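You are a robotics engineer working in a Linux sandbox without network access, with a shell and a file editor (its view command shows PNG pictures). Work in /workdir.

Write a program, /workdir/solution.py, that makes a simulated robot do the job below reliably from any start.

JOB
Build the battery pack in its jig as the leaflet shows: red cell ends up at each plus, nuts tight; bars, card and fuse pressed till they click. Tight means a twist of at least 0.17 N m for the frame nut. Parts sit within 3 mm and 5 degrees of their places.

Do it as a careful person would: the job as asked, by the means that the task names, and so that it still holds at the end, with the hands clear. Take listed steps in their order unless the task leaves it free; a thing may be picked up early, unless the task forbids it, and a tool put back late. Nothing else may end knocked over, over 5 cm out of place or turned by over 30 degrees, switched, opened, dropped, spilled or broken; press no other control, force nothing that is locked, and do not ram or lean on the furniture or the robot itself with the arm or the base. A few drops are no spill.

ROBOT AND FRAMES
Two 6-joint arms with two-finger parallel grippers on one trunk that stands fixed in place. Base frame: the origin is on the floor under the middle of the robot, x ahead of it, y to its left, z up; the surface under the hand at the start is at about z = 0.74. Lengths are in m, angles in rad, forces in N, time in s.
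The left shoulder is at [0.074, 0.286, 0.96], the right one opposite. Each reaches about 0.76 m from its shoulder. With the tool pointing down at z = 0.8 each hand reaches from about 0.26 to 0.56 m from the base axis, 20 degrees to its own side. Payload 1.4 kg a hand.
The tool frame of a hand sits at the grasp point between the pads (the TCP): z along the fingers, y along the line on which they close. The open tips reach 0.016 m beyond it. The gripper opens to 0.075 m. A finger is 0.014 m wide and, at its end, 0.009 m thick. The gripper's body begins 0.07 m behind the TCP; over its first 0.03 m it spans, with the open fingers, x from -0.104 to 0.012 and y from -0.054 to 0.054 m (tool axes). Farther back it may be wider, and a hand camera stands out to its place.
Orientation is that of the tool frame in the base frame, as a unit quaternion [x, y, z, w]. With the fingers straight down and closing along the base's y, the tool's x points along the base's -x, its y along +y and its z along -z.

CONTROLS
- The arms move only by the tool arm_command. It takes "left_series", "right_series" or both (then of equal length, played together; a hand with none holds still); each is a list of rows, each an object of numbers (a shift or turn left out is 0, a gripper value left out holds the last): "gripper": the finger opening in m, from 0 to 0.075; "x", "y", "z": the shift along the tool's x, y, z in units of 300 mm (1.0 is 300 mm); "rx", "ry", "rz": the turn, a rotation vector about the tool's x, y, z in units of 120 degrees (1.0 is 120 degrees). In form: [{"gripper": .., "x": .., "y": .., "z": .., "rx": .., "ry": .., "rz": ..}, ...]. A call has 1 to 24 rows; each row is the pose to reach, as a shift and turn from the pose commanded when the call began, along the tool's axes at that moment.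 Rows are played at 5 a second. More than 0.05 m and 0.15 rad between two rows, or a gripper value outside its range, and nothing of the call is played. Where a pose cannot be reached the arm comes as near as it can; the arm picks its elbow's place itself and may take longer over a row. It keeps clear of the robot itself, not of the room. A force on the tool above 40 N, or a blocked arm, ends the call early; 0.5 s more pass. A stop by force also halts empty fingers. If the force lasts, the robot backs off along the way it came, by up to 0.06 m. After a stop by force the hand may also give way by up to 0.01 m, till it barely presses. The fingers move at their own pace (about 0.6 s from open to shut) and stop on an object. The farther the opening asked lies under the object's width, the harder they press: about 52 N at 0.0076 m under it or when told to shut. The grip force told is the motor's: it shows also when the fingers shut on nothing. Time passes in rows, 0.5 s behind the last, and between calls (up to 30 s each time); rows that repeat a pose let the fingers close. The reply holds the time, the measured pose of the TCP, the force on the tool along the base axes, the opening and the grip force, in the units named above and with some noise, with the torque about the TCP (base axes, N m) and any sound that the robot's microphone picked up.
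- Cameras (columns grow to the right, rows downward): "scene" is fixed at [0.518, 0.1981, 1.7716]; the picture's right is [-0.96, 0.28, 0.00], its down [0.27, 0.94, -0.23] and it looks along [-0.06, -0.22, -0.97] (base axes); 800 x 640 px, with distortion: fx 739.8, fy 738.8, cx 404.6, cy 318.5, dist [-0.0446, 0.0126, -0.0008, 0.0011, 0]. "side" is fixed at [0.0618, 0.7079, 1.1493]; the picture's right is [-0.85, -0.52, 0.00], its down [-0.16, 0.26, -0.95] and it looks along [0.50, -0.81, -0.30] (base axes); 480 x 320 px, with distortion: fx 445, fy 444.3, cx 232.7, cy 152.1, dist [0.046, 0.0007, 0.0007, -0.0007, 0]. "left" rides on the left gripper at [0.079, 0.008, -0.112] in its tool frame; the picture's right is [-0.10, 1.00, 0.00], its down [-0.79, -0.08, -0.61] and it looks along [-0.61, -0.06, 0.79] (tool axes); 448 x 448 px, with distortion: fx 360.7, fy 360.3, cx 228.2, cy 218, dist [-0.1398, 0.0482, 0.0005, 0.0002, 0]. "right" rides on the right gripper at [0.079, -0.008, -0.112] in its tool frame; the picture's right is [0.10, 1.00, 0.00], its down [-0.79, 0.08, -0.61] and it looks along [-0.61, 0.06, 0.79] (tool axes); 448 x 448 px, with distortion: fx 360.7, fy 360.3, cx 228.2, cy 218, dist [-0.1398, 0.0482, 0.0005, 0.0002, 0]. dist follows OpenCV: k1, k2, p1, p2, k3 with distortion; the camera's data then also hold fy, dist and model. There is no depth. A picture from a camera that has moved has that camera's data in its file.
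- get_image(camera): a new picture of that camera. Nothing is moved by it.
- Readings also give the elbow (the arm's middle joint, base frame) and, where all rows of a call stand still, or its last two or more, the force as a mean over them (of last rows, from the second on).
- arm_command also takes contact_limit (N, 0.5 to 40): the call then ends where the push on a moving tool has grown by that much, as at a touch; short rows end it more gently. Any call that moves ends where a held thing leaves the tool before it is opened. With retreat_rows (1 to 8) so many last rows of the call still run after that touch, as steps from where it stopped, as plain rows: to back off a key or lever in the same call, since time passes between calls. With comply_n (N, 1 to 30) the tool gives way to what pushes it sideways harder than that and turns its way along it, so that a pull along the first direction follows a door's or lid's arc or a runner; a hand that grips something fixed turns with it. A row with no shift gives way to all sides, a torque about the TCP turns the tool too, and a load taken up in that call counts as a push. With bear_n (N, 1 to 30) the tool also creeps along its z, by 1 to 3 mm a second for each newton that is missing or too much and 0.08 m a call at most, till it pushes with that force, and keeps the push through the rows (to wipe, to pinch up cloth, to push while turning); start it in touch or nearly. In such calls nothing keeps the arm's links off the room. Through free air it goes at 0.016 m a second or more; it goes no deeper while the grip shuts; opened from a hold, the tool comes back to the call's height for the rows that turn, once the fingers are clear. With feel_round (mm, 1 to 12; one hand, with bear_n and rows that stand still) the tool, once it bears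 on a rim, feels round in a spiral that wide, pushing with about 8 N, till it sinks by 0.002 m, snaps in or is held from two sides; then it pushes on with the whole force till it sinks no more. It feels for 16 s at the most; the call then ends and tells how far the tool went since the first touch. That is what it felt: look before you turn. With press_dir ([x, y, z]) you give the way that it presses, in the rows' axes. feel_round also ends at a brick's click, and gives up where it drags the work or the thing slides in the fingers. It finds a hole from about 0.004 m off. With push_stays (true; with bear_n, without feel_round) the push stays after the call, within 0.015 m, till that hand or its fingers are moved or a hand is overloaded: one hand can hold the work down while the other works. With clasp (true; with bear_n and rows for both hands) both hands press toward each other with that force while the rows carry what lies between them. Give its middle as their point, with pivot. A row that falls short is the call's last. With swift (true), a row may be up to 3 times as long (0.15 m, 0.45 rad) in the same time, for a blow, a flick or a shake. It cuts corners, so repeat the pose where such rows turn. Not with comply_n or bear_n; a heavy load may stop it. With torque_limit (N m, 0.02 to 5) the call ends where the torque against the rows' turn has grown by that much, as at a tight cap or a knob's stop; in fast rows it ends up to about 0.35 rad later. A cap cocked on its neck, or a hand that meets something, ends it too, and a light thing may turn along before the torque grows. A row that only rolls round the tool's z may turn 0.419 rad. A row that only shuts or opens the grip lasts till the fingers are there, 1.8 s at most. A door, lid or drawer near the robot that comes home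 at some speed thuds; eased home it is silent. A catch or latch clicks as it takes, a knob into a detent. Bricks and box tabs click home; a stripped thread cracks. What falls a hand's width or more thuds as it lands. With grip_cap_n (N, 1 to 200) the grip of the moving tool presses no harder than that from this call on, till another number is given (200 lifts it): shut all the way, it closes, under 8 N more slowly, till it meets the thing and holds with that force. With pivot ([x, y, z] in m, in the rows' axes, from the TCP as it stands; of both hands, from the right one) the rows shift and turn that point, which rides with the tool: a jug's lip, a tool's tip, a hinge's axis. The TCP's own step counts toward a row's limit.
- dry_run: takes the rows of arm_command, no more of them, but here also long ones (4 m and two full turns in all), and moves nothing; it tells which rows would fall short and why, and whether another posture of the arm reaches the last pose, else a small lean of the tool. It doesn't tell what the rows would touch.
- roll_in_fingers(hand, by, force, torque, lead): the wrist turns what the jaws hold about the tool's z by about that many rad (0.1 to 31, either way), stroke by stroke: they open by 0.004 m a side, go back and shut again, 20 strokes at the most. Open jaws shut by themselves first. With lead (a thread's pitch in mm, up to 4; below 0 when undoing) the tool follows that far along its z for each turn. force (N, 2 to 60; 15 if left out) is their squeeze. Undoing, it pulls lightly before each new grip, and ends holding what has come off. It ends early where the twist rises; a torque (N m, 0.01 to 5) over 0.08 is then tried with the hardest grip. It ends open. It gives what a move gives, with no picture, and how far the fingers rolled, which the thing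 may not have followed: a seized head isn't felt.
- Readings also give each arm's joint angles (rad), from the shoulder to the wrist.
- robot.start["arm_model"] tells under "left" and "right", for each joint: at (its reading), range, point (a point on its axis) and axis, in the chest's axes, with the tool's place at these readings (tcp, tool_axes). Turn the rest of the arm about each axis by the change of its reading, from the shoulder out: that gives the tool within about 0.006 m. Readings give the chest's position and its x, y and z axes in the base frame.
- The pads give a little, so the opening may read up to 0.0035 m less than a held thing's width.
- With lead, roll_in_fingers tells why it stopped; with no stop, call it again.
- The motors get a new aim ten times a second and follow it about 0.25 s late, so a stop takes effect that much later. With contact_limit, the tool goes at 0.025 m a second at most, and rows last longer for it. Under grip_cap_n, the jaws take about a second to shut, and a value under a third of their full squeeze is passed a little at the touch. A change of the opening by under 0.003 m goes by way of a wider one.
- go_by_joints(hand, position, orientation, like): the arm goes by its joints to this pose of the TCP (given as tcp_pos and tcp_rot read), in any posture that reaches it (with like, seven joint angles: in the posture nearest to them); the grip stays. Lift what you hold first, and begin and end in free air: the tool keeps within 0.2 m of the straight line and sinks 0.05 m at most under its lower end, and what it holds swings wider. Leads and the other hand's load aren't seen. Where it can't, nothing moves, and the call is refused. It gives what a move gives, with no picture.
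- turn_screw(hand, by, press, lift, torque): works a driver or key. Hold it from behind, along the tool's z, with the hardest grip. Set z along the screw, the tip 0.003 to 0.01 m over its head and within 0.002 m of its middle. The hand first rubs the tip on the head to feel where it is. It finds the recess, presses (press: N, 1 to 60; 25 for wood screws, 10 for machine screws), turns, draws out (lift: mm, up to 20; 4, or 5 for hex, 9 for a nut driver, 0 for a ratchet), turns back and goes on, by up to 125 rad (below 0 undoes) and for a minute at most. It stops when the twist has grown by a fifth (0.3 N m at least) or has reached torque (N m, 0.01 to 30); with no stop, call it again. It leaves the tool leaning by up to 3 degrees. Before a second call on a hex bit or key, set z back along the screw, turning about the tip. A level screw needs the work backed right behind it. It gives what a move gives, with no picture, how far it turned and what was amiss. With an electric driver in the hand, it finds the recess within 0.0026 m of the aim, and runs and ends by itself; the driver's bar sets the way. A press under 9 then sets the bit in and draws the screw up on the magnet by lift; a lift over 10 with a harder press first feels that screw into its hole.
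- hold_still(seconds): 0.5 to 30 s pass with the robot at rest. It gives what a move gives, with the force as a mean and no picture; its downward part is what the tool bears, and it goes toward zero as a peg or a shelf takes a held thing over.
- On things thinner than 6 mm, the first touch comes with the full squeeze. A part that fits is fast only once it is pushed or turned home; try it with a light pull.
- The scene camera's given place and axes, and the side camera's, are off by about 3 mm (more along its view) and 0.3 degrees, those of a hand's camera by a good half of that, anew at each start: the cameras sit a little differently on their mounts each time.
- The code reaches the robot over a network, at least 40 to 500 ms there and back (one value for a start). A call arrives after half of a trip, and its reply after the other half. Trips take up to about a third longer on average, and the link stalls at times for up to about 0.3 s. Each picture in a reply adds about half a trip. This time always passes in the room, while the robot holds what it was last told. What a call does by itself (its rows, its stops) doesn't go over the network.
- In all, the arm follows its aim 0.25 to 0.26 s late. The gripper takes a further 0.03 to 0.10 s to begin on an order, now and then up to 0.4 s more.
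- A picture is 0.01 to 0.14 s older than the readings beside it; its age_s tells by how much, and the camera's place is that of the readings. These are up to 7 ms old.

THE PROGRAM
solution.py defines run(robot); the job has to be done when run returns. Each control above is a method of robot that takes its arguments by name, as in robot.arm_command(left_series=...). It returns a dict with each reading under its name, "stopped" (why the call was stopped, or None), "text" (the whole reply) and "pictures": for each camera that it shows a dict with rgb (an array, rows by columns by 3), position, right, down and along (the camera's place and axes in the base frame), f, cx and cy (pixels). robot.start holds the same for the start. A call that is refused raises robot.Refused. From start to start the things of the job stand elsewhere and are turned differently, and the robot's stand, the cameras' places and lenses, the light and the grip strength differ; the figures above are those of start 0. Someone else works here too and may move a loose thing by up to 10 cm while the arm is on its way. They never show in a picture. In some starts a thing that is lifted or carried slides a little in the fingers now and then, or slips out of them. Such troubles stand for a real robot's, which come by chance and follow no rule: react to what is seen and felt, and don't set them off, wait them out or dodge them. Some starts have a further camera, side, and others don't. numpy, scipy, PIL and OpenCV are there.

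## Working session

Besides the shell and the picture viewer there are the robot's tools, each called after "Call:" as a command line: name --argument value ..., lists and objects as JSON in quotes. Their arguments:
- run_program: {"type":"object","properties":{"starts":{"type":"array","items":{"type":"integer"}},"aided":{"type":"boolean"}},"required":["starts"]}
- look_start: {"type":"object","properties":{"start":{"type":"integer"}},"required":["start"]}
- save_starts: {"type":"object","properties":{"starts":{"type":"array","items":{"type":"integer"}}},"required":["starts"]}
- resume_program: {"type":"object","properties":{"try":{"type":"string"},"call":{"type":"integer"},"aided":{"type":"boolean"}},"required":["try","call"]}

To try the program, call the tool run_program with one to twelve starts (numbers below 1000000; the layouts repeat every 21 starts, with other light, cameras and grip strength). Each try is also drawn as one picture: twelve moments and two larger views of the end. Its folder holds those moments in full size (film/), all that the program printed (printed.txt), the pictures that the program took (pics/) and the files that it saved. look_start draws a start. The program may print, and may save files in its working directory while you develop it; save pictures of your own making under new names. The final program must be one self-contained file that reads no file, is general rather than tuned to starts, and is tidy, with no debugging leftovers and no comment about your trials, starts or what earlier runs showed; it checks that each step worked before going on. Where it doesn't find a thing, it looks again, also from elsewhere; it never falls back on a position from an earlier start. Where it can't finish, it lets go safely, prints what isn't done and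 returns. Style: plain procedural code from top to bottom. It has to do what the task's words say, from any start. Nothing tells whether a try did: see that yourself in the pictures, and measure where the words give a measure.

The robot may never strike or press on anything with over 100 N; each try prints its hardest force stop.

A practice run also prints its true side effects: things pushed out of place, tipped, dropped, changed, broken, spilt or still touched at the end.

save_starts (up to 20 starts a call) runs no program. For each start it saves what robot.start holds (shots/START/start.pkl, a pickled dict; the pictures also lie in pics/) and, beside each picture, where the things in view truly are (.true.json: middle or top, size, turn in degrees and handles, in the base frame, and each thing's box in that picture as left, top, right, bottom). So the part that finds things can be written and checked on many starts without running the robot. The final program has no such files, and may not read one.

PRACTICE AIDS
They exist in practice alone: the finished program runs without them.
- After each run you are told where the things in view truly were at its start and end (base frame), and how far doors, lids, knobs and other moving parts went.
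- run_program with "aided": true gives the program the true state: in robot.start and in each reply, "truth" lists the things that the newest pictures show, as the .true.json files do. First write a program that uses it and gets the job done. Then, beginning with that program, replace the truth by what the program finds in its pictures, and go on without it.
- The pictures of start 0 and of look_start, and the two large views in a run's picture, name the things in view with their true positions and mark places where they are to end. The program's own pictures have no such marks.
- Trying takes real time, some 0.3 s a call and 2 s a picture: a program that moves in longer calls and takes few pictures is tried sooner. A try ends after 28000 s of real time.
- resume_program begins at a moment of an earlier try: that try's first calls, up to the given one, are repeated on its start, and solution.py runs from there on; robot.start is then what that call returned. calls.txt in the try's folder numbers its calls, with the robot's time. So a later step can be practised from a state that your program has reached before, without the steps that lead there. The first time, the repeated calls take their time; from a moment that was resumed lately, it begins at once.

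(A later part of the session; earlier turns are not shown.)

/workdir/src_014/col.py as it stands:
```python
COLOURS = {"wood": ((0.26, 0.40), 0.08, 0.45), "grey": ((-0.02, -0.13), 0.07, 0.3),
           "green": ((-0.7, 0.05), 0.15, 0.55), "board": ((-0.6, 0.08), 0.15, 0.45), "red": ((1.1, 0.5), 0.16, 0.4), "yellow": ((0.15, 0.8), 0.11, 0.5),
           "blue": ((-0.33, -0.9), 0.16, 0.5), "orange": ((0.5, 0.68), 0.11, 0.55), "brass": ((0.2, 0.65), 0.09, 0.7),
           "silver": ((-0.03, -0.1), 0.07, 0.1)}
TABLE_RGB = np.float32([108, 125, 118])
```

```bash
cd /workdir; cat src/j_skills.py
```

```text
# ---------------------------------------------------------------- handling a part

PADS = (0, 0, PAD)
FINGERTIPS = pose((-4, 0, -FINGER[0][2]))
JOLTED = np.array([1, 1, 1.5, 0.03, 0.03, 0.02])


def look_at(arm, thing, doubt):
    loosen(thing, doubt, PADS if thing is arm.held else None)
    look(arm)


def approach(arm, thing, tool, gap):
    """Brings a hand over a pose on a part, and makes sure that the part is still there."""
    before = where(thing)
    travel(arm, raised(before @ tool, HOVER), gap)
    look_at(arm, thing, NUDGED * (1 if thing.parent is world.table else 0.2))
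    if thing.seen is False:
        lose(thing)
    shift = offset(before, where(thing))
    if not thing.found or length(shift[:3]) > 10 or length(shift[3:]) > 0.25:
        raise Trouble(f"the {thing.kind} is not where it was")
    servo(arm, raised(where(thing) @ tool, 20), 2.5, 0.03)
    look(arm)


def lift(arm, height=HOVER):
    check_move(arm, go(arm, raised(where(arm), height), 15))


def pick(leg):
    arm, thing, wider = leg.arm, leg.thing, np.array([8, 4, 0])
    costs = crowding(np.array([where(thing) @ leg.grip] * 3), leg.width + wider, room_around(thing))
    gap = leg.width + 2 * SLACK + wider[np.minimum(costs, 9).argmin()]
    approach(arm, thing, leg.grip, gap)
    servo(arm, where(thing) @ leg.grip, 0.8)
    miss = offset(where(thing) @ leg.grip, where(arm)) * (1, 0, 1, 0, 1, 0)
    set_fingers(arm, 0)
    if abs(arm.gap + 1.5 - leg.width) > 3.5:
        set_fingers(arm, gap)
        lose(thing)
        raise Trouble(f"the fingers missed the {thing.kind}")
    settle(thing, arm, np.linalg.inv(moved(leg.grip, miss)), [0.5, 0.15, 0.5, 0.01, 0.02, 0.01], PADS)
    arm.held, thing.width, thing.not_at = thing, leg.width, []
    lift(arm)


def hand_over(arm, spot, height):
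    """The pose of a hand that holds its part so high over a spot."""
    return raised(pose_of(spot), height) @ np.linalg.inv(arm.held.local)


def line_up(arm, spot):
    """Brings the held part to just over its spot, going by the hand's camera."""
    thing = arm.held
    if spot.base.kind == "holder":
        loosen(spot.base, IN_PLAY)
    look_at(arm, thing, SLID)
    tool = hand_over(arm, spot, 0)
    if not np.isfinite(strain(arm, tool, 0.4)) or not thing.seen:
        raise Trouble(f"the {thing.kind} has shifted too far in the fingers")
    servo(arm, hand_over(arm, spot, spot.depth + 4), 1.5)
    look_at(arm, thing, 0.3 * SLID)
    servo(arm, hand_over(arm, spot, spot.depth + 2), 0.6, 0.008, 5)


def standing_out(thing, spot):
    """How high the part's highest-riding end stands above its place."""
    corners = np.vstack(thing.shape.corners) * (not is_round(thing.kind))
    return (apply(where(thing), corners) - apply(pose_of(spot), corners))[:, 2].max()


def sink_in(arm, spot):
    """Lowers the held part into a spot, feeling for the way in, and aiming anew where it stays on the rim."""
    thing = arm.held
    travel(arm, hand_over(arm, spot, spot.depth + 20))
    for _ in range(4):
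        line_up(arm, spot)
        clicks = world.clicks
        for options in ({}, {"feel_round": 5}):
            bear_down(arm, 6, **options)
            look_at(arm, thing, 0.5 * SLID)
            if world.clicks > clicks or standing_out(thing, spot) < spot.rest:
                return world.clicks > clicks
        lift(arm, spot.depth + 12 - standing_out(thing, spot))
    raise Trouble(f"the {thing.kind} does not go into its place")


def leave_on(arm, base):
    thing, arm.held = arm.held, None
    settle(thing, base, np.linalg.inv(where(base)) @ where(thing), JOLTED)


def let_go(arm, base):
    width = arm.held.width
    leave_on(arm, base)
    set_fingers(arm, width + 2 * SLACK)
    unsettle(arm)
    lift(arm)
    look(arm)


def put_down(arm, spot):
    if spot.depth:
        sink_in(arm, spot)
    else:
        travel(arm, hand_over(arm, spot, 20))
        look_at(arm, arm.held, SLID)
        servo(arm, hand_over(arm, spot, 5), 2.5)
        look_at(arm, arm.held, 0.3 * SLID)
        servo(arm, hand_over(arm, spot, 0), 1.5)
    let_go(arm, spot.base)


def tighten(arm, nut, spot):
    """Screws down a nut that sits on its post."""
    height = (where(arm)[2, 3] - where(nut)[2, 3])
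    for _ in range(6):
        reply = act("roll_in_fingers", hand=arm.name, by=20, force=15, torque=0.28, lead=1.1)
        unsettle(arm)
        look_at(arm, nut, [0.5, 0.5, 2, 0.01, 0.01, 0])
        if "twist" in (reply["stopped"] or "") and standing_out(nut, spot) < 2:
            return
        middle = np.r_[pose_of(spot)[:2, 3], where(nut)[2, 3] + height]
        servo(arm, pointing_down(middle, np.arctan2(-where(arm)[1, 0], -where(arm)[0, 0])), 1)
    raise Trouble("the nut does not come tight")


def install(arm, seat, spot):
    """Puts the held part in its seat, and makes it fast."""
    thing = arm.held
    clicked = sink_in(arm, spot)
    if seat.clicks and not clicked:
        clicks = world.clicks
        bear_down(arm, 28)
        clicked = world.clicks > clicks
    if thing.kind == "nut":
        leave_on(arm, spot.base)
        tighten(arm, thing, spot)
        lift(arm)
    else:
        let_go(arm, spot.base)
    if thing.seen is False or standing_out(thing, spot) > 2.5 or clicked != seat.clicks:
        raise Trouble(f"the {thing.kind} does not sit in its place")
    settle(thing, spot.base, spot.local, [1, 1, 0.3, 0.005, 0.005, 0.005])
    seat.thing = thing


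def drag(thing):
    """Presses on a part that no grasp can take, and slides it to where there is more room and reach."""
    arm, tool, shift = plan_drag(thing)
    approach(arm, thing, tool, 0)
    servo(arm, raised(where(thing) @ tool, 3), 1.5)
    bear_down(arm, 5)
    start = where(arm)
    path = between(arm.read, reading_for(arm, pose(shift) @ start), 6)
    play(arm, path, bear_n=5, press_dir=[-float(part) for part in start[2, :3]])
    went = (where(arm) - start)[:3, 3] * (1, 1, 0)
    settle(thing, world.table, np.linalg.inv(where(world.table)) @ pose(went) @ where(thing), 2 * NUDGED)
    unsettle(arm)
    lift(arm)
    look(arm)


def clear_hands():
    """After a trouble: sets down what a hand still holds, and takes the hands up."""
    for arm in world.arms:
        if arm.held:
            try:
                lift(arm, 25)
                put_down(arm, spare_spot(arm))
            except Trouble as trouble:
                print(trouble)
        if arm.held:
            thing = arm.held
            if arm.gap > thing.width - 5:
                for _ in range(3):
                    bear_down(arm, 3)
            leave_on(arm, world.table)
            lose(thing)
            set_fingers(arm, thing.width + 2 * SLACK)
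        go(arm, raised(where(arm), np.clip(table_level() + 150 - where(arm)[2, 3], 0, HOVER)), 15)


def advance(seat):
    """Takes the next step toward filling a seat."""
    survey()
    things = [thing for thing in known() if thing.kind == seat.kind and is_loose(thing)]
    if not things:
        raise Trouble(f"no {seat.kind} is to be seen")
    leg = choose_leg(things, seat)
    if leg is None:
        drag(things[0])
        return
    pick(leg)
    if leg.spot.base is world.table:
        put_down(leg.arm, leg.spot)
    else:
        install(leg.arm, seat, leg.spot)


def fill_seat(seat):
    for _ in range(10):
        try:
            advance(seat)
        except (Trouble, world.robot.Refused) as trouble:
            print(trouble)
            clear_hands()
        if seat.thing:
            return True
    return False
```

```bash
cd /workdir; cat src/i_look.py src/f_plan.py
```

```text
# ---------------------------------------------------------------- looking

NUDGED = np.array([2.5, 2.5, 0.1, 0.002, 0.002, 0.08])
SLID = np.array([2, 0.1, 2, 0.004, 0.07, 0.004])
IN_PLAY = np.array([0.5, 0.5, 0.1, 0.001, 0.001, 0.003])


def is_loose(thing):
    return thing.kind not in FIXED and thing.parent.kind != "arm" and all(thing is not seat.thing for seat in world.seats)


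def follow(shot, thing):
    """Tracks a part; one that may have moved, and is not seen in its place, is sought a little way round."""
    thing.seen, before = track(shot, thing), world.spread.copy()
    if thing.parent.kind == "arm":
        widenings = [2 * SLID, 3 * SLID]
    else:
        widenings = [2 * NUDGED] if thing.seen is False and is_loose(thing) else []
    for doubt in widenings:
        if not thing.seen:
            loosen(thing, doubt)
            thing.seen = track(shot, thing) or thing.seen
            world.spread = world.spread if thing.seen else before.copy()


def lose(thing):
    thing.not_at.append(apply(where(thing), thing.shape.middle))
    thing.found, thing.misses, thing.hunts = False, 0, 0


def look(arm):
    """Takes a picture with a hand's camera, and fits all that it shows."""
    picture = world.robot.get_image(camera=arm.name)["pictures"][arm.name]
    note_pose(arm, camera_pose(picture) @ np.linalg.inv(arm.mount))
    shot = develop(picture, arm.camera)
    if arm.gap > 25 and not arm.held:
        calibrate_camera(shot, arm)
    slope = relative_slope(first("jig"), arm.camera)[:3]
    if np.trace(slope @ world.spread @ slope.T) > 4 ** 2:
        align(shot)
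    for thing in known():
        follow(shot, thing)
        thing.misses = 0 if thing.seen else thing.misses + (thing.seen is False)
        if thing.misses > 1 and is_loose(thing):
            lose(thing)
    return shot


def look_from_above():
    return develop(world.robot.get_image(camera="scene")["pictures"]["scene"], world.scene)


def astray(shot):
    """The loose parts that are lost, or that a picture doesn't show in their places."""
    return [thing for thing in world.things if is_loose(thing)
            and (not thing.found or verdict(fit_part(shot, thing)) is False)]


def search_all(shot, things, ways, qualities):
    """Looks for these parts in so many of their ways of resting; the clearest finds are settled first."""
    for least in qualities:
        for thing in things:
            if not thing.seen:
                search(shot, thing, RESTS[thing.kind][:ways], least)


def hunt():
    """Looks for lost parts with the hands' cameras, first where they were last and then all over the table."""
    lost = [thing for thing in world.things if not thing.found and thing.hunts < 2]
    views = list(lattice((290, 430, 570), np.arange(-420, 421, 140)))
    for thing in lost:
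        thing.hunts, thing.seen = thing.hunts + 1, None
    while views and not all(thing.found for thing in lost):
        sought = next(thing for thing in lost if not thing.found)
        homes = homes_of(sought)
        last = sought.not_at[-1] if sought.not_at else where(first(homes[0][0] if homes else "jig"))[:3, 3]
        x, y = views.pop(length(np.array(views) - last[:2]).argmin())
        arm = world.arms[int(y < 0)]
        tool = pointing_down((0.7 * x + 50, y, table_level() + 150), 0, (x - 450) / 10 * DEG)
        if world.top[map_cells(np.array([x, y]))]:
            travel(arm, tool, 75)
            search_all(look(arm), [thing for thing in lost if not thing.found], None, [1.05])


def survey():
    """Checks the loose parts from above, and finds those that are not where they were."""
    if not astray(look_from_above()):
        return
    for arm in world.arms:
        park(arm)
    shot = look_from_above()
    things = astray(shot)
    for thing in things:
        thing.seen = None
    search_all(shot, things, None, [1.25, 1])
    hunt()
    for arm in world.arms:
        park(arm)
    survey_table(look_from_above())


def set_up(robot):
    """Parks the arms and finds all parts in the scene camera's picture."""
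    world.__dict__.update(robot=robot, state=np.zeros(STATES), spread=np.zeros((STATES, STATES)), used=0, nodes=[],
                          top=None, strangers=0, clicks=0, seats=leaflet_steps())
    world.table = add_node(None, pose((0, 0, 740)), [0, 0, 10, 0, 0, 0])
    world.scene = add_node(None, camera_pose(robot.start["pictures"]["scene"]), [3, 3, 5] + [0.005] * 3, balance=None)
    world.arms = [add_arm("left", 1, robot.start), add_arm("right", -1, robot.start)]
    kinds = [*FIXED, *sorted((seat.kind for seat in world.seats), key=lambda kind: -shape_of(kind).radius)]
    world.things = [add_node(world.table, np.eye(4), np.zeros(6), kind=kind, shape=shape_of(kind), found=False,
                             seen=None, misses=0, hunts=0, not_at=[]) for kind in kinds]
    for arm in world.arms:
        sweep(arm, np.linspace(joints_for(arm, arm.read), joints_for(arm, park_pose(arm)), 40), 75)
    find_parts(look_from_above())


def find_parts(shot):
    survey_table(shot)
    world.leaflets *= 0
    search_all(shot, [thing for thing in world.things if thing.shape.radius > 60], 1, [0])
    survey_table(shot)
    search_all(shot, world.things, 1, [1.25, 1])
    survey_table(shot)


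def get_bearings():
    """Lets each hand look at the table from a few sides, which tells how far off its readings are."""
    x, y, _ = where(first("jig"))[:3, 3]
    for arm in world.arms:
        for ahead, aside, height, yaw, pitch in ((0, 130, 220, -20, 0), (60, 100, 160, -80, 20), (40, 150, 140, 45, 5)):
            at = (min(x, 380) + ahead, y / 2 + arm.side * aside, table_level() + height)
            travel(arm, pointing_down(at, arm.side * yaw * DEG, pitch * DEG))
            look(arm)

# ---------------------------------------------------------------- grasps

PAD = 9
HOVER = 40
SLACK = 3
BAR_GRIP = (0, 16, (0, -8, 8), (15, 12, 9))
CELL_GRIP = (0, 18, (0,), (57, 51, 43))
# For each kind: the axis that the fingers close along, the width there, and where the pads
# may lie along the other level axis and along z, the best first.
GRIPS = {
    "holder": [(0, 56.5, (0, -15, 15, -30, 30, -50, 50), (11, 14))],
    "frame": [(0, 30.5, (0, -20, 20, -45, 45, -70, 70, -100, 100), (9, 11))],
    "plus cell": [CELL_GRIP],
    "minus cell": [CELL_GRIP],
    "nut": [(0, 23, (0,), (11, 13))],
    "blue bar": [BAR_GRIP, (1, 40, (0, -3, 3), (15, 11))],
    "yellow bar": [(0, 16, (0, -12, 12, -28, 28), (15, 12, 9))],
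    "red bar": [BAR_GRIP, (1, 40, (0, -3, 3), (15, 11))],
    "card": [(1, 60, (0, -3, 3, -6, 6), (30, 34, 24))],
    "fuse": [(1, 29, (0, -3, 3, -5.5, 5.5), (22, 26))],
}


@cache
def symmetries(kind):
    """The turns about a part's z that leave it the same."""
    count = 24 if is_round(kind) else 2 if kind.endswith(("bar", "fuse")) else 1
    return np.array([pose(turn=(0, 0, 2 * np.pi * k / count)) for k in range(count)])


def hand_skin():
    """Points over a hand that grips nothing, and opens by SLACK a side: x, y, z, the way they
    move as it opens, and how much room they need (0 to 2)."""
    rows = []
    for index, block in enumerate(hand_blocks(0)):
        finger, piece = divmod(index, len(FINGER) - 1)
        side, need = (BOTH[finger], piece // 2) if finger < 2 else (0, 2)
        block = block + np.outer(side * np.where(block[:, 1] == 0, -0.5, SLACK), (0, 1, 0))
        sizes = [length(block[-1] - block[-1 - step]) for step in (4, 2, 1)]
        shares = lattice(*[np.linspace(0, 1, int(size / (5, 10, 18)[need]) + 2) for size in sizes])
        shares = shares[((shares == 0) | (shares == 1)).any(1)]
        points = np.where(lattice((0, 1), (0, 1), (0, 1)), shares[:, None], 1 - shares[:, None]).prod(2) @ block
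        rows += [(*point, side, need) for point in points]
    return np.array(rows, np.float32)


SKIN = hand_skin()
BULK = np.vstack(hand_blocks(0)[-4:])


def hand_points(tools, widths):
    tools = np.float32(tools)
    opening = np.float32(widths)[:, None] / 2 * tools[:, :3, 1]
    return SKIN[:, :3] @ tools[:, :3, :3].transpose(0, 2, 1) + tools[:, None, :3, 3] + opening[:, None] * SKIN[:, 3, None]


@cache
def grips_of(kind, askew):
    """All the poses of a hand on a part, with their widths and how poorly they hold.
    Those that are askew reach farther, but only serve to fetch the part."""
    leans = [(0, 0), *lattice(np.array([-12, -7, 7, 12]) * DEG, (0, 1.5))] if askew else [(0, 0)]
    rows = []
    for rank, (axis, width, alongs, heights) in enumerate(GRIPS[kind]):
        for sign in BOTH if len(symmetries(kind)) == 1 else (1,):
            closing = sign * np.eye(3)[axis]
            upright = pose_of_axes([np.cross(closing, (0, 0, -1)), closing, (0, 0, -1)], 0)
            for angle, along, height in lattice(np.arange(0, 360, 7.5) * DEG, alongs, heights):
                pads = pose(along * np.eye(3)[1 - axis] + (0, 0, height), closing * angle) @ upright
                cost = 2 * rank + 3 * abs(along) / max(max(alongs), 10) + abs(height - heights[0]) / 8
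                rows += [(pads @ pose(turn=(lean, 0, 0)) @ pose((0, 0, -PAD - back)), width, cost + 25 * abs(lean), lean)
                         for lean, back in leans if not lean or round(angle / DEG) % 15 == 0]
    tools, widths, costs, leans = map(np.array, zip(*rows))
    body = hand_points(tools, widths)[:, SKIN[:, 4] == 2].reshape(-1, 3)
    free = ~np.any([is_inside(solid, body, 8).reshape(len(tools), -1).any(1) for solid in shape_of(kind).solids], 0)
    return Record(tools=tools[free], widths=widths[free], costs=np.float32(costs[free]), askew=leans[free] != 0)


def room_around(*left_out):
    """Height maps of everything but these parts, each with a wider margin than the one before."""
    things = [thing for thing in known(*left_out) if thing.parent.kind != "arm"]
    heights = np.maximum(height_map(things), world.strangers)
    heights[(heights == 0) & (cv2.dilate(world.top, np.ones((9, 9), np.uint8)) == 0)] = -50
    return np.array([cv2.dilate(heights, cv2.getStructuringElement(cv2.MORPH_ELLIPSE, (2 * cells + 1,) * 2)) + above
                     for cells, above in ((0, 0.8), (1, 0.8), (2, 1.5), (4, 6), (8, 14))])


def crowding(tools, widths, room):
    """A cost for how near the hand comes to things at each pose; infinite where it would touch them."""
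    costs, need = np.zeros(len(tools)), np.int32(SKIN[:, 4])
    for start in range(0, len(tools), 100):
        batch = slice(start, start + 100)
        points = hand_points(tools[batch], widths[batch])
        rows, columns = map_cells(points)
        cells = np.ravel_multi_index((need, rows, columns), room.shape)
        for level, cost in ((2, 0.5), (1, 2.5), (0, np.inf)):
            costs[batch][(room[level:].ravel()[cells] > points[..., 2] - float(table_level())).any(1)] = cost
    return costs


def body_room(tools):
    """How far ahead of the robot's base axis the whole hand stays."""
    return (tools[..., 0, :3] @ BULK.T).min(-1) + tools[..., 0, 3]


def strain(arm, tools, caution=1.0):
    """A cost for how near its limits the arm is at each pose; infinite beyond them."""
    joints = joints_to_reach(arm, tools)
    slack = np.minimum(joints - arm.limits[0], arm.limits[1] - joints).min(-1)
    elbow = arm.bends[2] + arm.signs[2] * (joints[..., 2] - arm.at[2])
    cost = 4 * np.exp(-slack / 0.15) + 3 * np.exp((0.25 - elbow) / 0.3) + np.maximum(180 - body_room(tools), 0) / 12
    return np.where((slack > 0.05 * caution) & (elbow > 0.25 * caution) & (body_room(tools) > 115 * caution), cost, np.inf)


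# ---------------------------------------------------------------- planning a part's way

REGRASP = 7


def station(thing, place, lift=HOVER):
    """A place of a part, with the cost of each way to hold it there (by arm, equal turn and grip)."""
    tools = (place @ symmetries(thing.kind))[:, None] @ thing.grips.tools
    pitch = np.arctan2(-tools[..., 2, 0], -tools[..., 2, 2])
    tips = tools[..., 2, 3] + FINGER[0][2] * tools[..., 2, 2] + np.abs(tools[..., 2, 1]) * thing.grips.widths / 2
    use = (np.abs(tools[..., 2, 1]) < 0.3) & (pitch > -42 * DEG) & (pitch < 70 * DEG)
    use &= tips < apply(place, thing.shape.corners[0])[:, 2].max() - 2
    costs = np.full((len(world.arms), *use.shape), np.inf, np.float32)
    for row, arm in zip(costs, world.arms):
        row[use] = np.maximum(strain(arm, tools[use]), strain(arm, raised(tools[use], lift)))
    return Record(place=place, costs=costs + np.float32((pitch / DEG - 10) / 30) ** 2, checked=False)


def check_room(thing, stop, room):
    """Adds to a station's costs how near the hand comes to other things."""
    turns, grips = np.nonzero(np.isfinite(stop.costs).any(0))
    tools = stop.place @ symmetries(thing.kind)[turns] @ thing.grips.tools[grips]
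    stop.costs[:, turns, grips] += crowding(tools, thing.grips.widths[grips], room)
    stop.checked = True
    return stop


def free_spots(thing, room):
    """Poses in which a part may be put down for a new grasp."""
    spots = []
    taken = (room[3] > 7) | (cv2.erode(world.top, np.ones((15, 15), np.uint8)) == 0)
    rest = resting(thing.shape, RESTS[thing.kind][0])
    corners = apply(rest, np.vstack(thing.shape.corners))
    sole = lattice(*[evenly(low - 6, high + 6, 6) for low, high in zip(corners.min(0)[:2], corners.max(0)[:2])], [0])
    centres = lattice(np.arange(260, 620, 20), np.arange(-400, 401, 20), [table_level()])
    for yaw in [0] if is_round(thing.kind) else np.arange(0, 2 * np.pi / (len(symmetries(thing.kind)) if rest[2, 2] > 0.9 else 1), 15 * DEG):
        turn = pose(turn=(0, 0, yaw))
        free = centres[~taken[map_cells(centres[:, None] + apply(turn, sole))].any(1)]
        while len(free):
            spots.append(pose(free[0]) @ turn @ rest)
            free = free[length(free - free[0]) > (50 if is_round(thing.kind) else 70)]
    return spots


def best_way(thing, start, spots, goal):
    """The cheapest way from station to station: its cost and its legs as (from, to, arm, grip)."""
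    stops = [goal, *spots]
    costs = np.array([stop.costs.min(1) for stop in stops])
    onward, holding = np.r_[0, np.full(len(spots), np.inf)], []
    for _ in range(4 if spots else 1):
        table = costs + np.float32(onward)[:, None, None]
        holding.append((table.min(0) + thing.grips.costs, table.argmin(0)))
        onward = np.r_[0, (costs[1:] + holding[-1][0]).min((1, 2)) + REGRASP]
    legs, total = [], (start.costs.min(1) + holding[-1][0]).min()
    while start is not goal and np.isfinite(total):
        value, following = holding.pop()
        arm, grip = np.unravel_index((start.costs.min(1) + value).argmin(), value.shape)
        legs.append((start, stops[following[arm, grip]], arm, grip))
        start = legs[-1][1]
    return total, legs


def is_in_reach(arm, tool):
    """Asks the robot about poses near its body, which the arm's model doesn't cover."""
    if body_room(tool) > 195:
        return True
    joints = np.linspace(joints_for(arm, arm.read), joints_to_reach(arm, tool), 5)[1:]
    rows = rows_for(arm.read, [chain(arm, angles)[0] for angles in joints])
    return "4 (" not in world.robot.dry_run(**{arm.name + "_series": rows})["text"]


def hold_at(thing, stop, arm, grip):
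    """The part's pose at a station, in the one of its equal turns that suits this grip."""
    return stop.place @ symmetries(thing.kind)[stop.costs[arm, :, grip].argmin()]


def plan(thing, seat, by_table, askew):
    """The first leg of a part's best way to its seat, or None."""
    thing.grips, room = grips_of(thing.kind, askew), room_around(thing)
    start = check_room(thing, station(thing, where(thing)), room)
    goal = check_room(thing, station(thing, where(first(seat.base)) @ seat.local, seat.depth + 20), room)
    goal.costs[..., thing.grips.askew | ((thing.grips.tools[:, 2, 2] > -0.999) & (thing.kind == "nut"))] = np.inf
    spots = [station(thing, spot) for spot in free_spots(thing, room)] if by_table else []
    for _ in range(150):
        cost, legs = best_way(thing, start, spots, goal)
        if not legs:
            break
        if [check_room(thing, stop, room) for _, stop, _, _ in legs if not stop.checked]:
            continue
        blocked = [(stop, arm, grip) for *ends, arm, grip in legs for stop in ends
                   if not is_in_reach(world.arms[arm], hold_at(thing, stop, arm, grip) @ thing.grips.tools[grip])]
        if not blocked:
            _, stop, arm, grip = legs[0]
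            turn = np.linalg.inv(start.place) @ hold_at(thing, start, arm, grip)
            base = first(seat.base) if stop is goal else world.table
            end = np.linalg.inv(where(base)) @ hold_at(thing, stop, arm, grip) @ np.linalg.inv(turn)
            spot = spot_on(base, end, seat.depth, seat.rest) if stop is goal else spot_on(base, end)
            return Record(cost=cost, thing=thing, arm=world.arms[arm], grip=turn @ thing.grips.tools[grip],
                          width=thing.grips.widths[grip], spot=spot, legs=legs)
        for stop, arm, grip in blocked:
            tools = (stop.place @ symmetries(thing.kind))[:, None] @ thing.grips.tools
            tool = hold_at(thing, stop, arm, grip) @ thing.grips.tools[grip]
            alike = (tools[..., :3, :3] * tool[:3, :3]).sum((-1, -2)) > 2.99
            stop.costs[arm][alike & (body_room(tools) < body_room(tool) + 1)] = np.inf
    return None


def choose_leg(things, seat):
    """The best next move toward a seat of any of these parts; the wider searches are made only where needed."""
    legs = []
    for by_table, askew, enough in ((False, False, 11), (True, False, np.inf)):
        legs += filter(None, (plan(thing, seat, by_table, askew) for thing in things))
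        if any(leg.cost < enough for leg in legs):
            return min(legs, key=lambda leg: leg.cost)
    return None


def spare_spot(arm):
    """Where a hand can put down what it holds, as it holds it."""
    thing, room = arm.held, room_around()
    if thing.kind == "card":
        return spot_on(first("card rack"), homes_of(thing)[0][1], 12.6, 4)
    places = np.concatenate([spot @ symmetries(thing.kind) for spot in free_spots(thing, room)])
    tools = places @ np.linalg.inv(thing.local)
    costs = strain(arm, tools) + length(tools[:, :3, 3] - where(arm)[:3, 3]) / 200 + 3 * tools[:, 2, 2]
    for index in np.argsort(costs)[:min(np.isfinite(costs).sum(), 200)]:
        if np.isfinite(crowding(tools[[index]], [thing.width], room)[0]):
            return spot_on(world.table, np.linalg.inv(where(world.table)) @ places[index])
    raise Trouble(f"there is no room to put the {thing.kind} down")


def plan_drag(thing):
    """The arm, its pose on a part, and the shift that slides the part into the open and toward the robot."""
    room, place = room_around(thing), where(thing)
    sole = apply(place, thing.shape.edges[::4, :3])
    body = apply(place, thing.shape.corners[0])
    top = np.r_[body.mean(0)[:2], body[:, 2].max()]
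    tools = np.array([pointing_down(top, *angles) for angles in lattice(np.arange(-180, 180, 15), np.arange(-20, 65, 10)) * DEG])
    tools = tools @ FINGERTIPS
    near = crowding(tools, np.zeros(len(tools)), room)
    tools, near, ways = tools[np.isfinite(near)], near[np.isfinite(near)], []
    for distance, angle in lattice((40, 70, 100), np.arange(0, 360, 15) * DEG):
        shift = distance * np.array([np.cos(angle), np.sin(angle), 0])
        path = room[0][map_cells(sole + np.arange(8, distance + 9, 4)[:, None, None] * shift / distance)]
        if np.abs(path).max() < 3 and len(tools):
            ends = pose(shift) @ tools
            cramped = sum((room[-1][map_cells(sole + shift + aside)] > 20).mean() for aside in 15 * lattice(BOTH, BOTH, [0]))
            costs = near + crowding(ends, np.zeros(len(tools)), room) + 2 * cramped + max(top[0] + shift[0] - 450, 0) / 10
            for arm in world.arms:
                total = costs + strain(arm, raised(tools, HOVER)) + np.maximum(strain(arm, tools), strain(arm, ends))
                ways.append((total.min(), arm, np.linalg.inv(place) @ tools[total.argmin()], shift))
    cost, *way = min(ways, key=lambda way: way[0], default=[np.inf])
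    if np.isinf(cost) or thing.kind.endswith("cell") and place[2, 2] > 0.5:
        raise Trouble(f"the {thing.kind} cannot be reached")
    return way
```

```bash
cd /workdir; cat src/col.py src/d_vision.py
```

```text
# For each colour: the line of tints that it takes on in shade, sheen and reflections, the
# width of that line, and how well it fits a spot that the light has washed out.
COLOURS = {"wood": ([(0.12, 0.2), (0.4, 0.52)], 0.08, 0.3),
           "grey": ([(0, -0.03), (0, -0.15)], 0.07, 0.3),
           "green": ([(-1.05, -0.03), (-0.37, 0.07), (-0.05, 0.3)], 0.11, 0),
           "red": ([(0.37, 0.17), (1.35, 0.62)], 0.13, 0),
           "yellow": ([(0.08, 0.4), (0.35, 0.95)], 0.11, 0.5),
           "blue": ([(-0.15, -0.4), (-0.36, -1)], 0.14, 0),
           "orange": ([(0.14, 0.18), (0.75, 0.85)], 0.1, 0.6),
           "brass": ([(0.12, 0.45), (0.32, 0.68)], 0.1, 0.5),
           "silver": ([(-0.06, 0.02), (0.02, -0.1), (0.08, 0.08)], 0.07, 1)}
TABLE_RGB = np.float32([108, 125, 118])

# ---------------------------------------------------------------- pictures

def project(shot, points):
    """Pixels of points that are given in the camera's axes."""
    depth = np.maximum(points[..., 2], 5)
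    x, y = points[..., 0] / depth, points[..., 1] / depth
    k1, k2, p1, p2, k3 = shot.dist
    r2 = np.minimum(x * x + y * y, 1.5)
    scale = 1 + r2 * (k1 + r2 * (k2 + r2 * k3))
    bent = [x * scale + 2 * p1 * x * y + p2 * (r2 + 2 * x * x), y * scale + p1 * (r2 + 2 * y * y) + 2 * p2 * x * y]
    return np.stack(bent, -1) * shot.focus + shot.centre


def pixels_of(shot, points):
    return project(shot, apply(np.linalg.inv(where(shot.camera)), points))


def sample(image, pixels, outside=0):
    """The image at a grid of pixels (rows by columns by 2)."""
    return cv2.remap(image, np.float32(pixels), None, cv2.INTER_LINEAR, borderValue=(outside,) * 4)


def blur(image, width):
    return cv2.GaussianBlur(image, (0, 0), width)


def fill(mask, pixels, value=1):
    cv2.fillConvexPoly(mask, cv2.convexHull(np.int32(np.round(np.clip(pixels, -9999, 9999)))), value)


def tint_of(rgb):
    """Red against green, and yellow against blue, whatever the brightness."""
    red, green, blue = np.moveaxis(rgb, -1, 0)
    return np.stack([red - green, (red + green) / 2 - blue], -1) / (rgb.mean(-1, keepdims=True) + 12)


def gradients(rgb):
    smooth = blur(rgb, 0.6)
    return [cv2.Sobel(smooth, cv2.CV_32F, dx, 1 - dx, ksize=1) / 2 for dx in (1, 0)]


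def edge_field(rgb):
    """Each pixel's edge as a vector at twice its angle, near 1 long where it is clear."""
    gx, gy = gradients(rgb)
    xx, yy, xy = (gx * gx).sum(2), (gy * gy).sum(2), (gx * gy).sum(2)
    faint = (0.05 * blur(rgb.mean(2), 2) + 3) ** 2
    return np.dstack([xx - yy, 2 * xy]) / (xx + yy + faint)[..., None]


def robot_mask(shot):
    """Where the robot hides the view."""
    mask = np.zeros(shot.rgb.shape[:2], np.uint8)
    for arm in world.arms:
        if shot.camera is arm.camera:
            for block in hand_blocks(arm.gap)[:-3]:
                fill(mask, project(shot, apply(np.linalg.inv(arm.camera.local), block)))
        elif shot.camera is world.scene:
            hand, joints = where(arm), bends(arm, arm.read)
            for block in hand_blocks(arm.gap):
                fill(mask, pixels_of(shot, apply(hand, block + 8 * np.sign(block - block.mean(0)))))
            leans = np.cumsum(np.r_[0, joints[1:4]]) + (np.pi / 2, 0, 0, 0)
            links = np.c_[np.outer(np.sin(leans), (np.cos(joints[0]), np.sin(joints[0]))), np.cos(leans)]
            knots = arm.foot + np.cumsum(links * np.array(arm.links)[:, None], 0)
            for ends in zip(knots, knots[1:]):
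                fill(mask, pixels_of(shot, np.vstack([end + 50 * lattice(BOTH, BOTH, BOTH) for end in ends])))
    return cv2.dilate(mask, np.ones((7, 7), np.uint8))


def white_balance(shot):
    """The gains that give the table, which is the greenest of the wide surfaces, its usual colour."""
    pixels = pixels_of(shot, lattice(np.arange(330, 630, 5), np.arange(-300, 300, 5), [table_level()]))[None]
    colours = sample(blur(shot.rgb, 1), pixels)[sample(shot.mask, pixels, 1) == 0]
    redness = tint_of(colours)[:, 0]
    gains = TABLE_RGB / np.median(colours[redness <= np.percentile(redness, 30)], 0)
    return np.float32(gains / gains.mean())


def develop(picture, camera):
    """Works out from a picture all that the fits need."""
    rgb = np.float32(picture["rgb"])
    shot = Record(camera=camera, rgb=rgb, dist=picture.get("dist", np.zeros(5)), gradients=gradients(rgb),
                  focus=np.array([picture["f"], picture.get("fy", picture["f"])]),
                  centre=np.array([picture["cx"], picture["cy"]]), field=edge_field(rgb), likeness={})
    shot.mask = robot_mask(shot)
    if camera.balance is None:
        camera.balance = white_balance(shot)
    shot.tint = tint_of(blur(rgb, 0.7) * camera.balance)
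    shot.glare = blur(np.float32(np.sort(rgb, 2)[..., 1] > 235), 0.7)
    return shot


def colour_map(shot, index):
    """From 0 to 1: how like a colour each pixel is."""
    if index not in shot.likeness:
        line, width, washed = list(COLOURS.values())[index]
        likeness = washed * shot.glare
        for start, end in np.float32([line[:-1], line[1:]]).transpose(1, 0, 2):
            share = np.clip((shot.tint - start) @ (end - start) / length(end - start) ** 2, 0, 1)[..., None]
            likeness = np.maximum(likeness, np.exp(-0.5 * (length(shot.tint - start - share * (end - start)) / width) ** 2))
        shot.likeness[index] = likeness
    return shot.likeness[index]


# ---------------------------------------------------------------- fitting parts to a picture

def is_hidden(eye, points, blockers):
    """Which points lie behind a solid of one of these (shape, pose) pairs."""
    hidden = np.zeros(len(points), bool)
    rays = (points - eye) / length(points - eye)[:, None]
    for shape, place in blockers:
        middle = apply(place, shape.middle) - eye
        near = np.flatnonzero(middle @ middle - (rays @ middle) ** 2 < shape.radius ** 2)
        if not len(near):
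            continue
        start = apply(np.linalg.inv(place), eye)
        ray = (points[near] - eye) @ place[:3, :3] + 1e-9
        for solid in shape.solids:
            a, b = (solid.low + 0.3 - start) / ray, (solid.high - 0.3 - start) / ray
            enter, leave = np.minimum(a, b).max(1), np.maximum(a, b).min(1)
            if solid.round:
                away, radius = start[:2] - (solid.low + solid.high)[:2] / 2, (solid.high - solid.low)[0] / 2 - 0.3
                square, dot = (ray[:, :2] ** 2).sum(1), ray[:, :2] @ away
                half = np.sqrt(np.maximum(dot ** 2 - square * (away @ away - radius ** 2), 0))
                enter, leave = np.maximum(enter, (-dot - half) / square), np.minimum(leave, (half - dot) / square)
            hidden[near] |= np.maximum(enter, 0) < np.minimum(leave, 1)
    return hidden


def facing_edges(shape, place, eye):
    """The edge samples of a shape that face the eye, as rows of point and direction."""
    toward = apply(np.linalg.inv(place), eye) - shape.edges[:, :3]
    a, b = ((toward * shape.edges[:, k:k + 3]).sum(1) > 0 for k in (6, 9))
    rows = shape.edges[np.where(shape.edges[:, 12] > 0, a != b, a | b)]
    return np.c_[apply(place, rows[:, :3]), rows[:, 3:6] @ place[:3, :3].T]


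def in_sight(shot, camera, subjects, blockers):
    """The edge samples and colour probes of these (shape, pose) pairs that a camera at this pose sees."""
    edges, probes, colours, eye = [], [], [], camera[:3, 3]
    for shape, place in subjects:
        edges.append(facing_edges(shape, place, eye))
        toward = apply(np.linalg.inv(place), eye) - shape.probes[:, :3]
        facing = np.flatnonzero((toward * shape.probes[:, 3:]).sum(1) > 0.4 * length(toward))
        facing = facing[np.random.default_rng(0).permutation(len(facing))[:150]]
        probes.append(apply(place, shape.probes[facing, :3]))
        colours.append(shape.colours[facing])
    edges, probes, colours = np.vstack(edges), np.vstack(probes), np.concatenate(colours)
    points = np.vstack([edges[:, :3], probes])
    local = apply(np.linalg.inv(camera), points)
    pixels = project(shot, local)
    seen = (length(local[:, :2]) < 1.1 * local[:, 2]) & (sample(shot.mask, pixels[None], 1)[0] == 0)
    seen &= ((pixels > 4) & (pixels < np.array(shot.mask.shape[::-1]) - 5)).all(1)
    seen[seen] = ~is_hidden(eye, points[seen], blockers)
    on_edge, on_face = seen[:len(edges)], seen[len(edges):]
    return Record(edges=edges[on_edge], probes=probes[on_face], colours=colours[on_face], share=on_edge.mean())


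def flow(shot, view, points):
    """The pixels of points, and how they move with a small motion of the frame they are given in."""
    pixels = project(shot, apply(view, points))
    shifts = np.stack([project(shot, apply(view, points + 0.01 * e)) - pixels for e in np.eye(3)], -1) / 0.01
    return pixels, np.concatenate([shifts, np.cross(points[:, None], shifts)], -1)


def edge_flow(shot, view, edges):
    """As flow, with each sample's normal and length in the picture."""
    pixels, slopes = flow(shot, view, edges[:, :3])
    along = np.einsum("nij,nj->ni", slopes[..., :3], edges[:, 3:])
    size = length(along) + 1e-9
    return pixels, slopes, along[:, ::-1] * (1, -1) / size[:, None], size


def rough_search(shot, view, sight, prior):
    """The motion within the prior that best lays the model over the picture's edges and colours."""
    pixels, slopes, normals, size = edge_flow(shot, view, sight.edges[::len(sight.edges) // 250 + 1])
    doubled = np.float32(np.c_[normals[:, 0] ** 2 - normals[:, 1] ** 2, 2 * normals.prod(1)] * size[:, None] / size.sum())
    every = len(sight.probes) // 80 + 1
    spots, spot_slopes = flow(shot, view, sight.probes[::every])
    colours = sight.colours[::every]
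    root = np.linalg.cholesky(prior)
    _, widths, modes = np.linalg.svd((slopes @ root).reshape(-1, 6) / np.sqrt(len(pixels)), full_matrices=False)
    modes, best, reach = root @ modes.T / widths, np.zeros(6), 3 * widths
    while reach[0] > 1.6:
        step = 1.5
        while np.prod(2 * (reach // step) + 1) > 5000:
            step *= 1.15
        tries = best + lattice(*[np.arange(-n, n + 1) * step for n in reach // step])
        motions = np.float32(tries @ modes.T)
        moved_pixels = (motions @ np.float32(slopes).reshape(-1, 6).T).reshape(len(tries), -1, 2) + np.float32(pixels)
        score = sample(blur(shot.field, 0.5 * step), moved_pixels).reshape(len(tries), -1) @ doubled.ravel()
        score *= max(1, step / 2.5)
        for colour in set(colours):
            moved_spots = spots[colours == colour] + np.einsum("nij,tj->tni", spot_slopes[colours == colour], motions)
            score += 0.5 * sample(colour_map(shot, colour), moved_spots).sum(1) / len(spots)
        best = tries[np.argmax(score - 0.006 * ((tries / widths) ** 2).sum(1))]
        reach = np.minimum(reach, step if step > 1.5 else 0)
    return modes @ best


def nearest_edges(shot, pixels, normals, reach):
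    """How far along its normal each sample finds an edge in the picture, and how clear that is (0 to 1)."""
    steps = np.arange(-reach - 0.5, reach + 0.6, 0.5)
    line = pixels[:, None] + normals[:, None] * steps[:, None]
    aside = (normals[:, ::-1] * (1, -1))[:, None]
    gx, gy = (sum(sample(image, line + k * aside) for k in (-1, 0, 1)) / 3 for image in shot.gradients)
    nx, ny = normals.T[:, :, None, None]
    across, along = length(gx * nx + gy * ny), length(gx * ny - gy * nx)
    faint = 0.02 * sample(shot.rgb, line).mean((1, 2))[:, None] + 2
    inner = across[:, 1:-1]
    peak = (inner >= across[:, :-2]) & (inner > across[:, 2:]) & (inner > faint) & (inner > 1.5 * along[:, 1:-1])
    merit = peak * np.sqrt(np.minimum(inner, 30)) * np.exp(-(steps[1:-1] / reach) ** 2)
    best = merit.argmax(1) + 1
    a, b, c = (across[np.arange(len(pixels)), best + k] for k in (-1, 0, 1))
    clarity = (merit.max(1) > 0) * np.minimum(0.4 * b / faint[:, 0], 1)
    return steps[best] + 0.25 * (a - c) / np.minimum(a - 2 * b + c, -1e-6), clarity


def fine_search(shot, view, edges, prior, motion):
    """Draws the model's edges onto the picture's: the motion, its information and the share that fits."""
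    stiffness = np.linalg.inv(prior)
    for reach in (3, 2.5, 2):
        pixels, slopes, normals, size = edge_flow(shot, moved(view, motion), edges)
        misses, found = nearest_edges(shot, pixels, normals, reach)
        rows, worth, step = np.einsum("ni,nij->nj", normals, slopes), np.minimum(size, 6) / 3, np.zeros(6)
        for _ in range(4):
            weights = worth * found / (1 + ((misses - rows @ step) * 2.5 / reach) ** 2) ** 2
            weight = rows.T @ (rows * weights[:, None])
            step = np.linalg.solve(weight + stiffness, rows.T @ (weights * misses) - stiffness @ motion)
        motion = motion + step
    return motion, weight, np.average(found * (np.abs(misses - rows @ step) < 1), weights=worth)


def colour_match(shot, view, sight):
    """From 0 to 1: how well the colours agree, away from the blurred edges. The worst colour counts most."""
    spots, outline = project(shot, apply(view, sight.probes)), project(shot, apply(view, sight.edges[:, :3]))
    clear = np.minimum(length(spots[:, None] - outline).min(1) / 2.5, 1) ** 2 + 1e-6
    matches, weights = [0.5], [0.5]
    for colour in set(sight.colours):
        own = sight.colours == colour
        likeness = sample(colour_map(shot, colour), spots[None, own])[0]
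        matches.append(np.average(np.r_[likeness, 0.5], weights=np.r_[clear[own], 0.5]))
        weights.append(min(clear[own].sum(), 12))
    return 1 / np.average(1 / (np.array(matches) + 0.2), weights=weights) - 0.2


def fit(shot, subjects, blockers, prior):
    """Fits (shape, pose) pairs to a picture as one body. The motion is given in the first one's frame."""
    into = np.linalg.inv(subjects[0][1])
    subjects, blockers = ([(shape, into @ place) for shape, place in pairs] for pairs in (subjects, blockers))
    camera = into @ where(shot.camera)
    view = np.linalg.inv(camera)
    sight = in_sight(shot, camera, subjects, subjects + blockers)
    if len(sight.edges) < 15:
        return None
    motion = rough_search(shot, view, sight, prior)
    sight = in_sight(shot, np.linalg.inv(moved(view, motion)), subjects, subjects + blockers)
    if len(sight.edges) < 15:
        return None
    motion, weight, support = fine_search(shot, view, sight.edges, prior, motion)
    colour = colour_match(shot, moved(view, motion), sight)
    return Record(motion=motion, weight=weight, support=support, colour=colour, share=sight.share,
                  quality=support + 0.6 * colour)


def relative_slope(node, camera):
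    """How a node moves against the camera, in its own axes, with the filter's states."""
    place, slope = locate(node)
    return np.linalg.inv(adjoint(place)) @ (slope - locate(camera)[1])


def known(*left_out):
    return [thing for thing in world.things if thing.found and not any(thing is other for other in left_out)]


def placed(things):
    return [(thing.shape, where(thing)) for thing in things]
```

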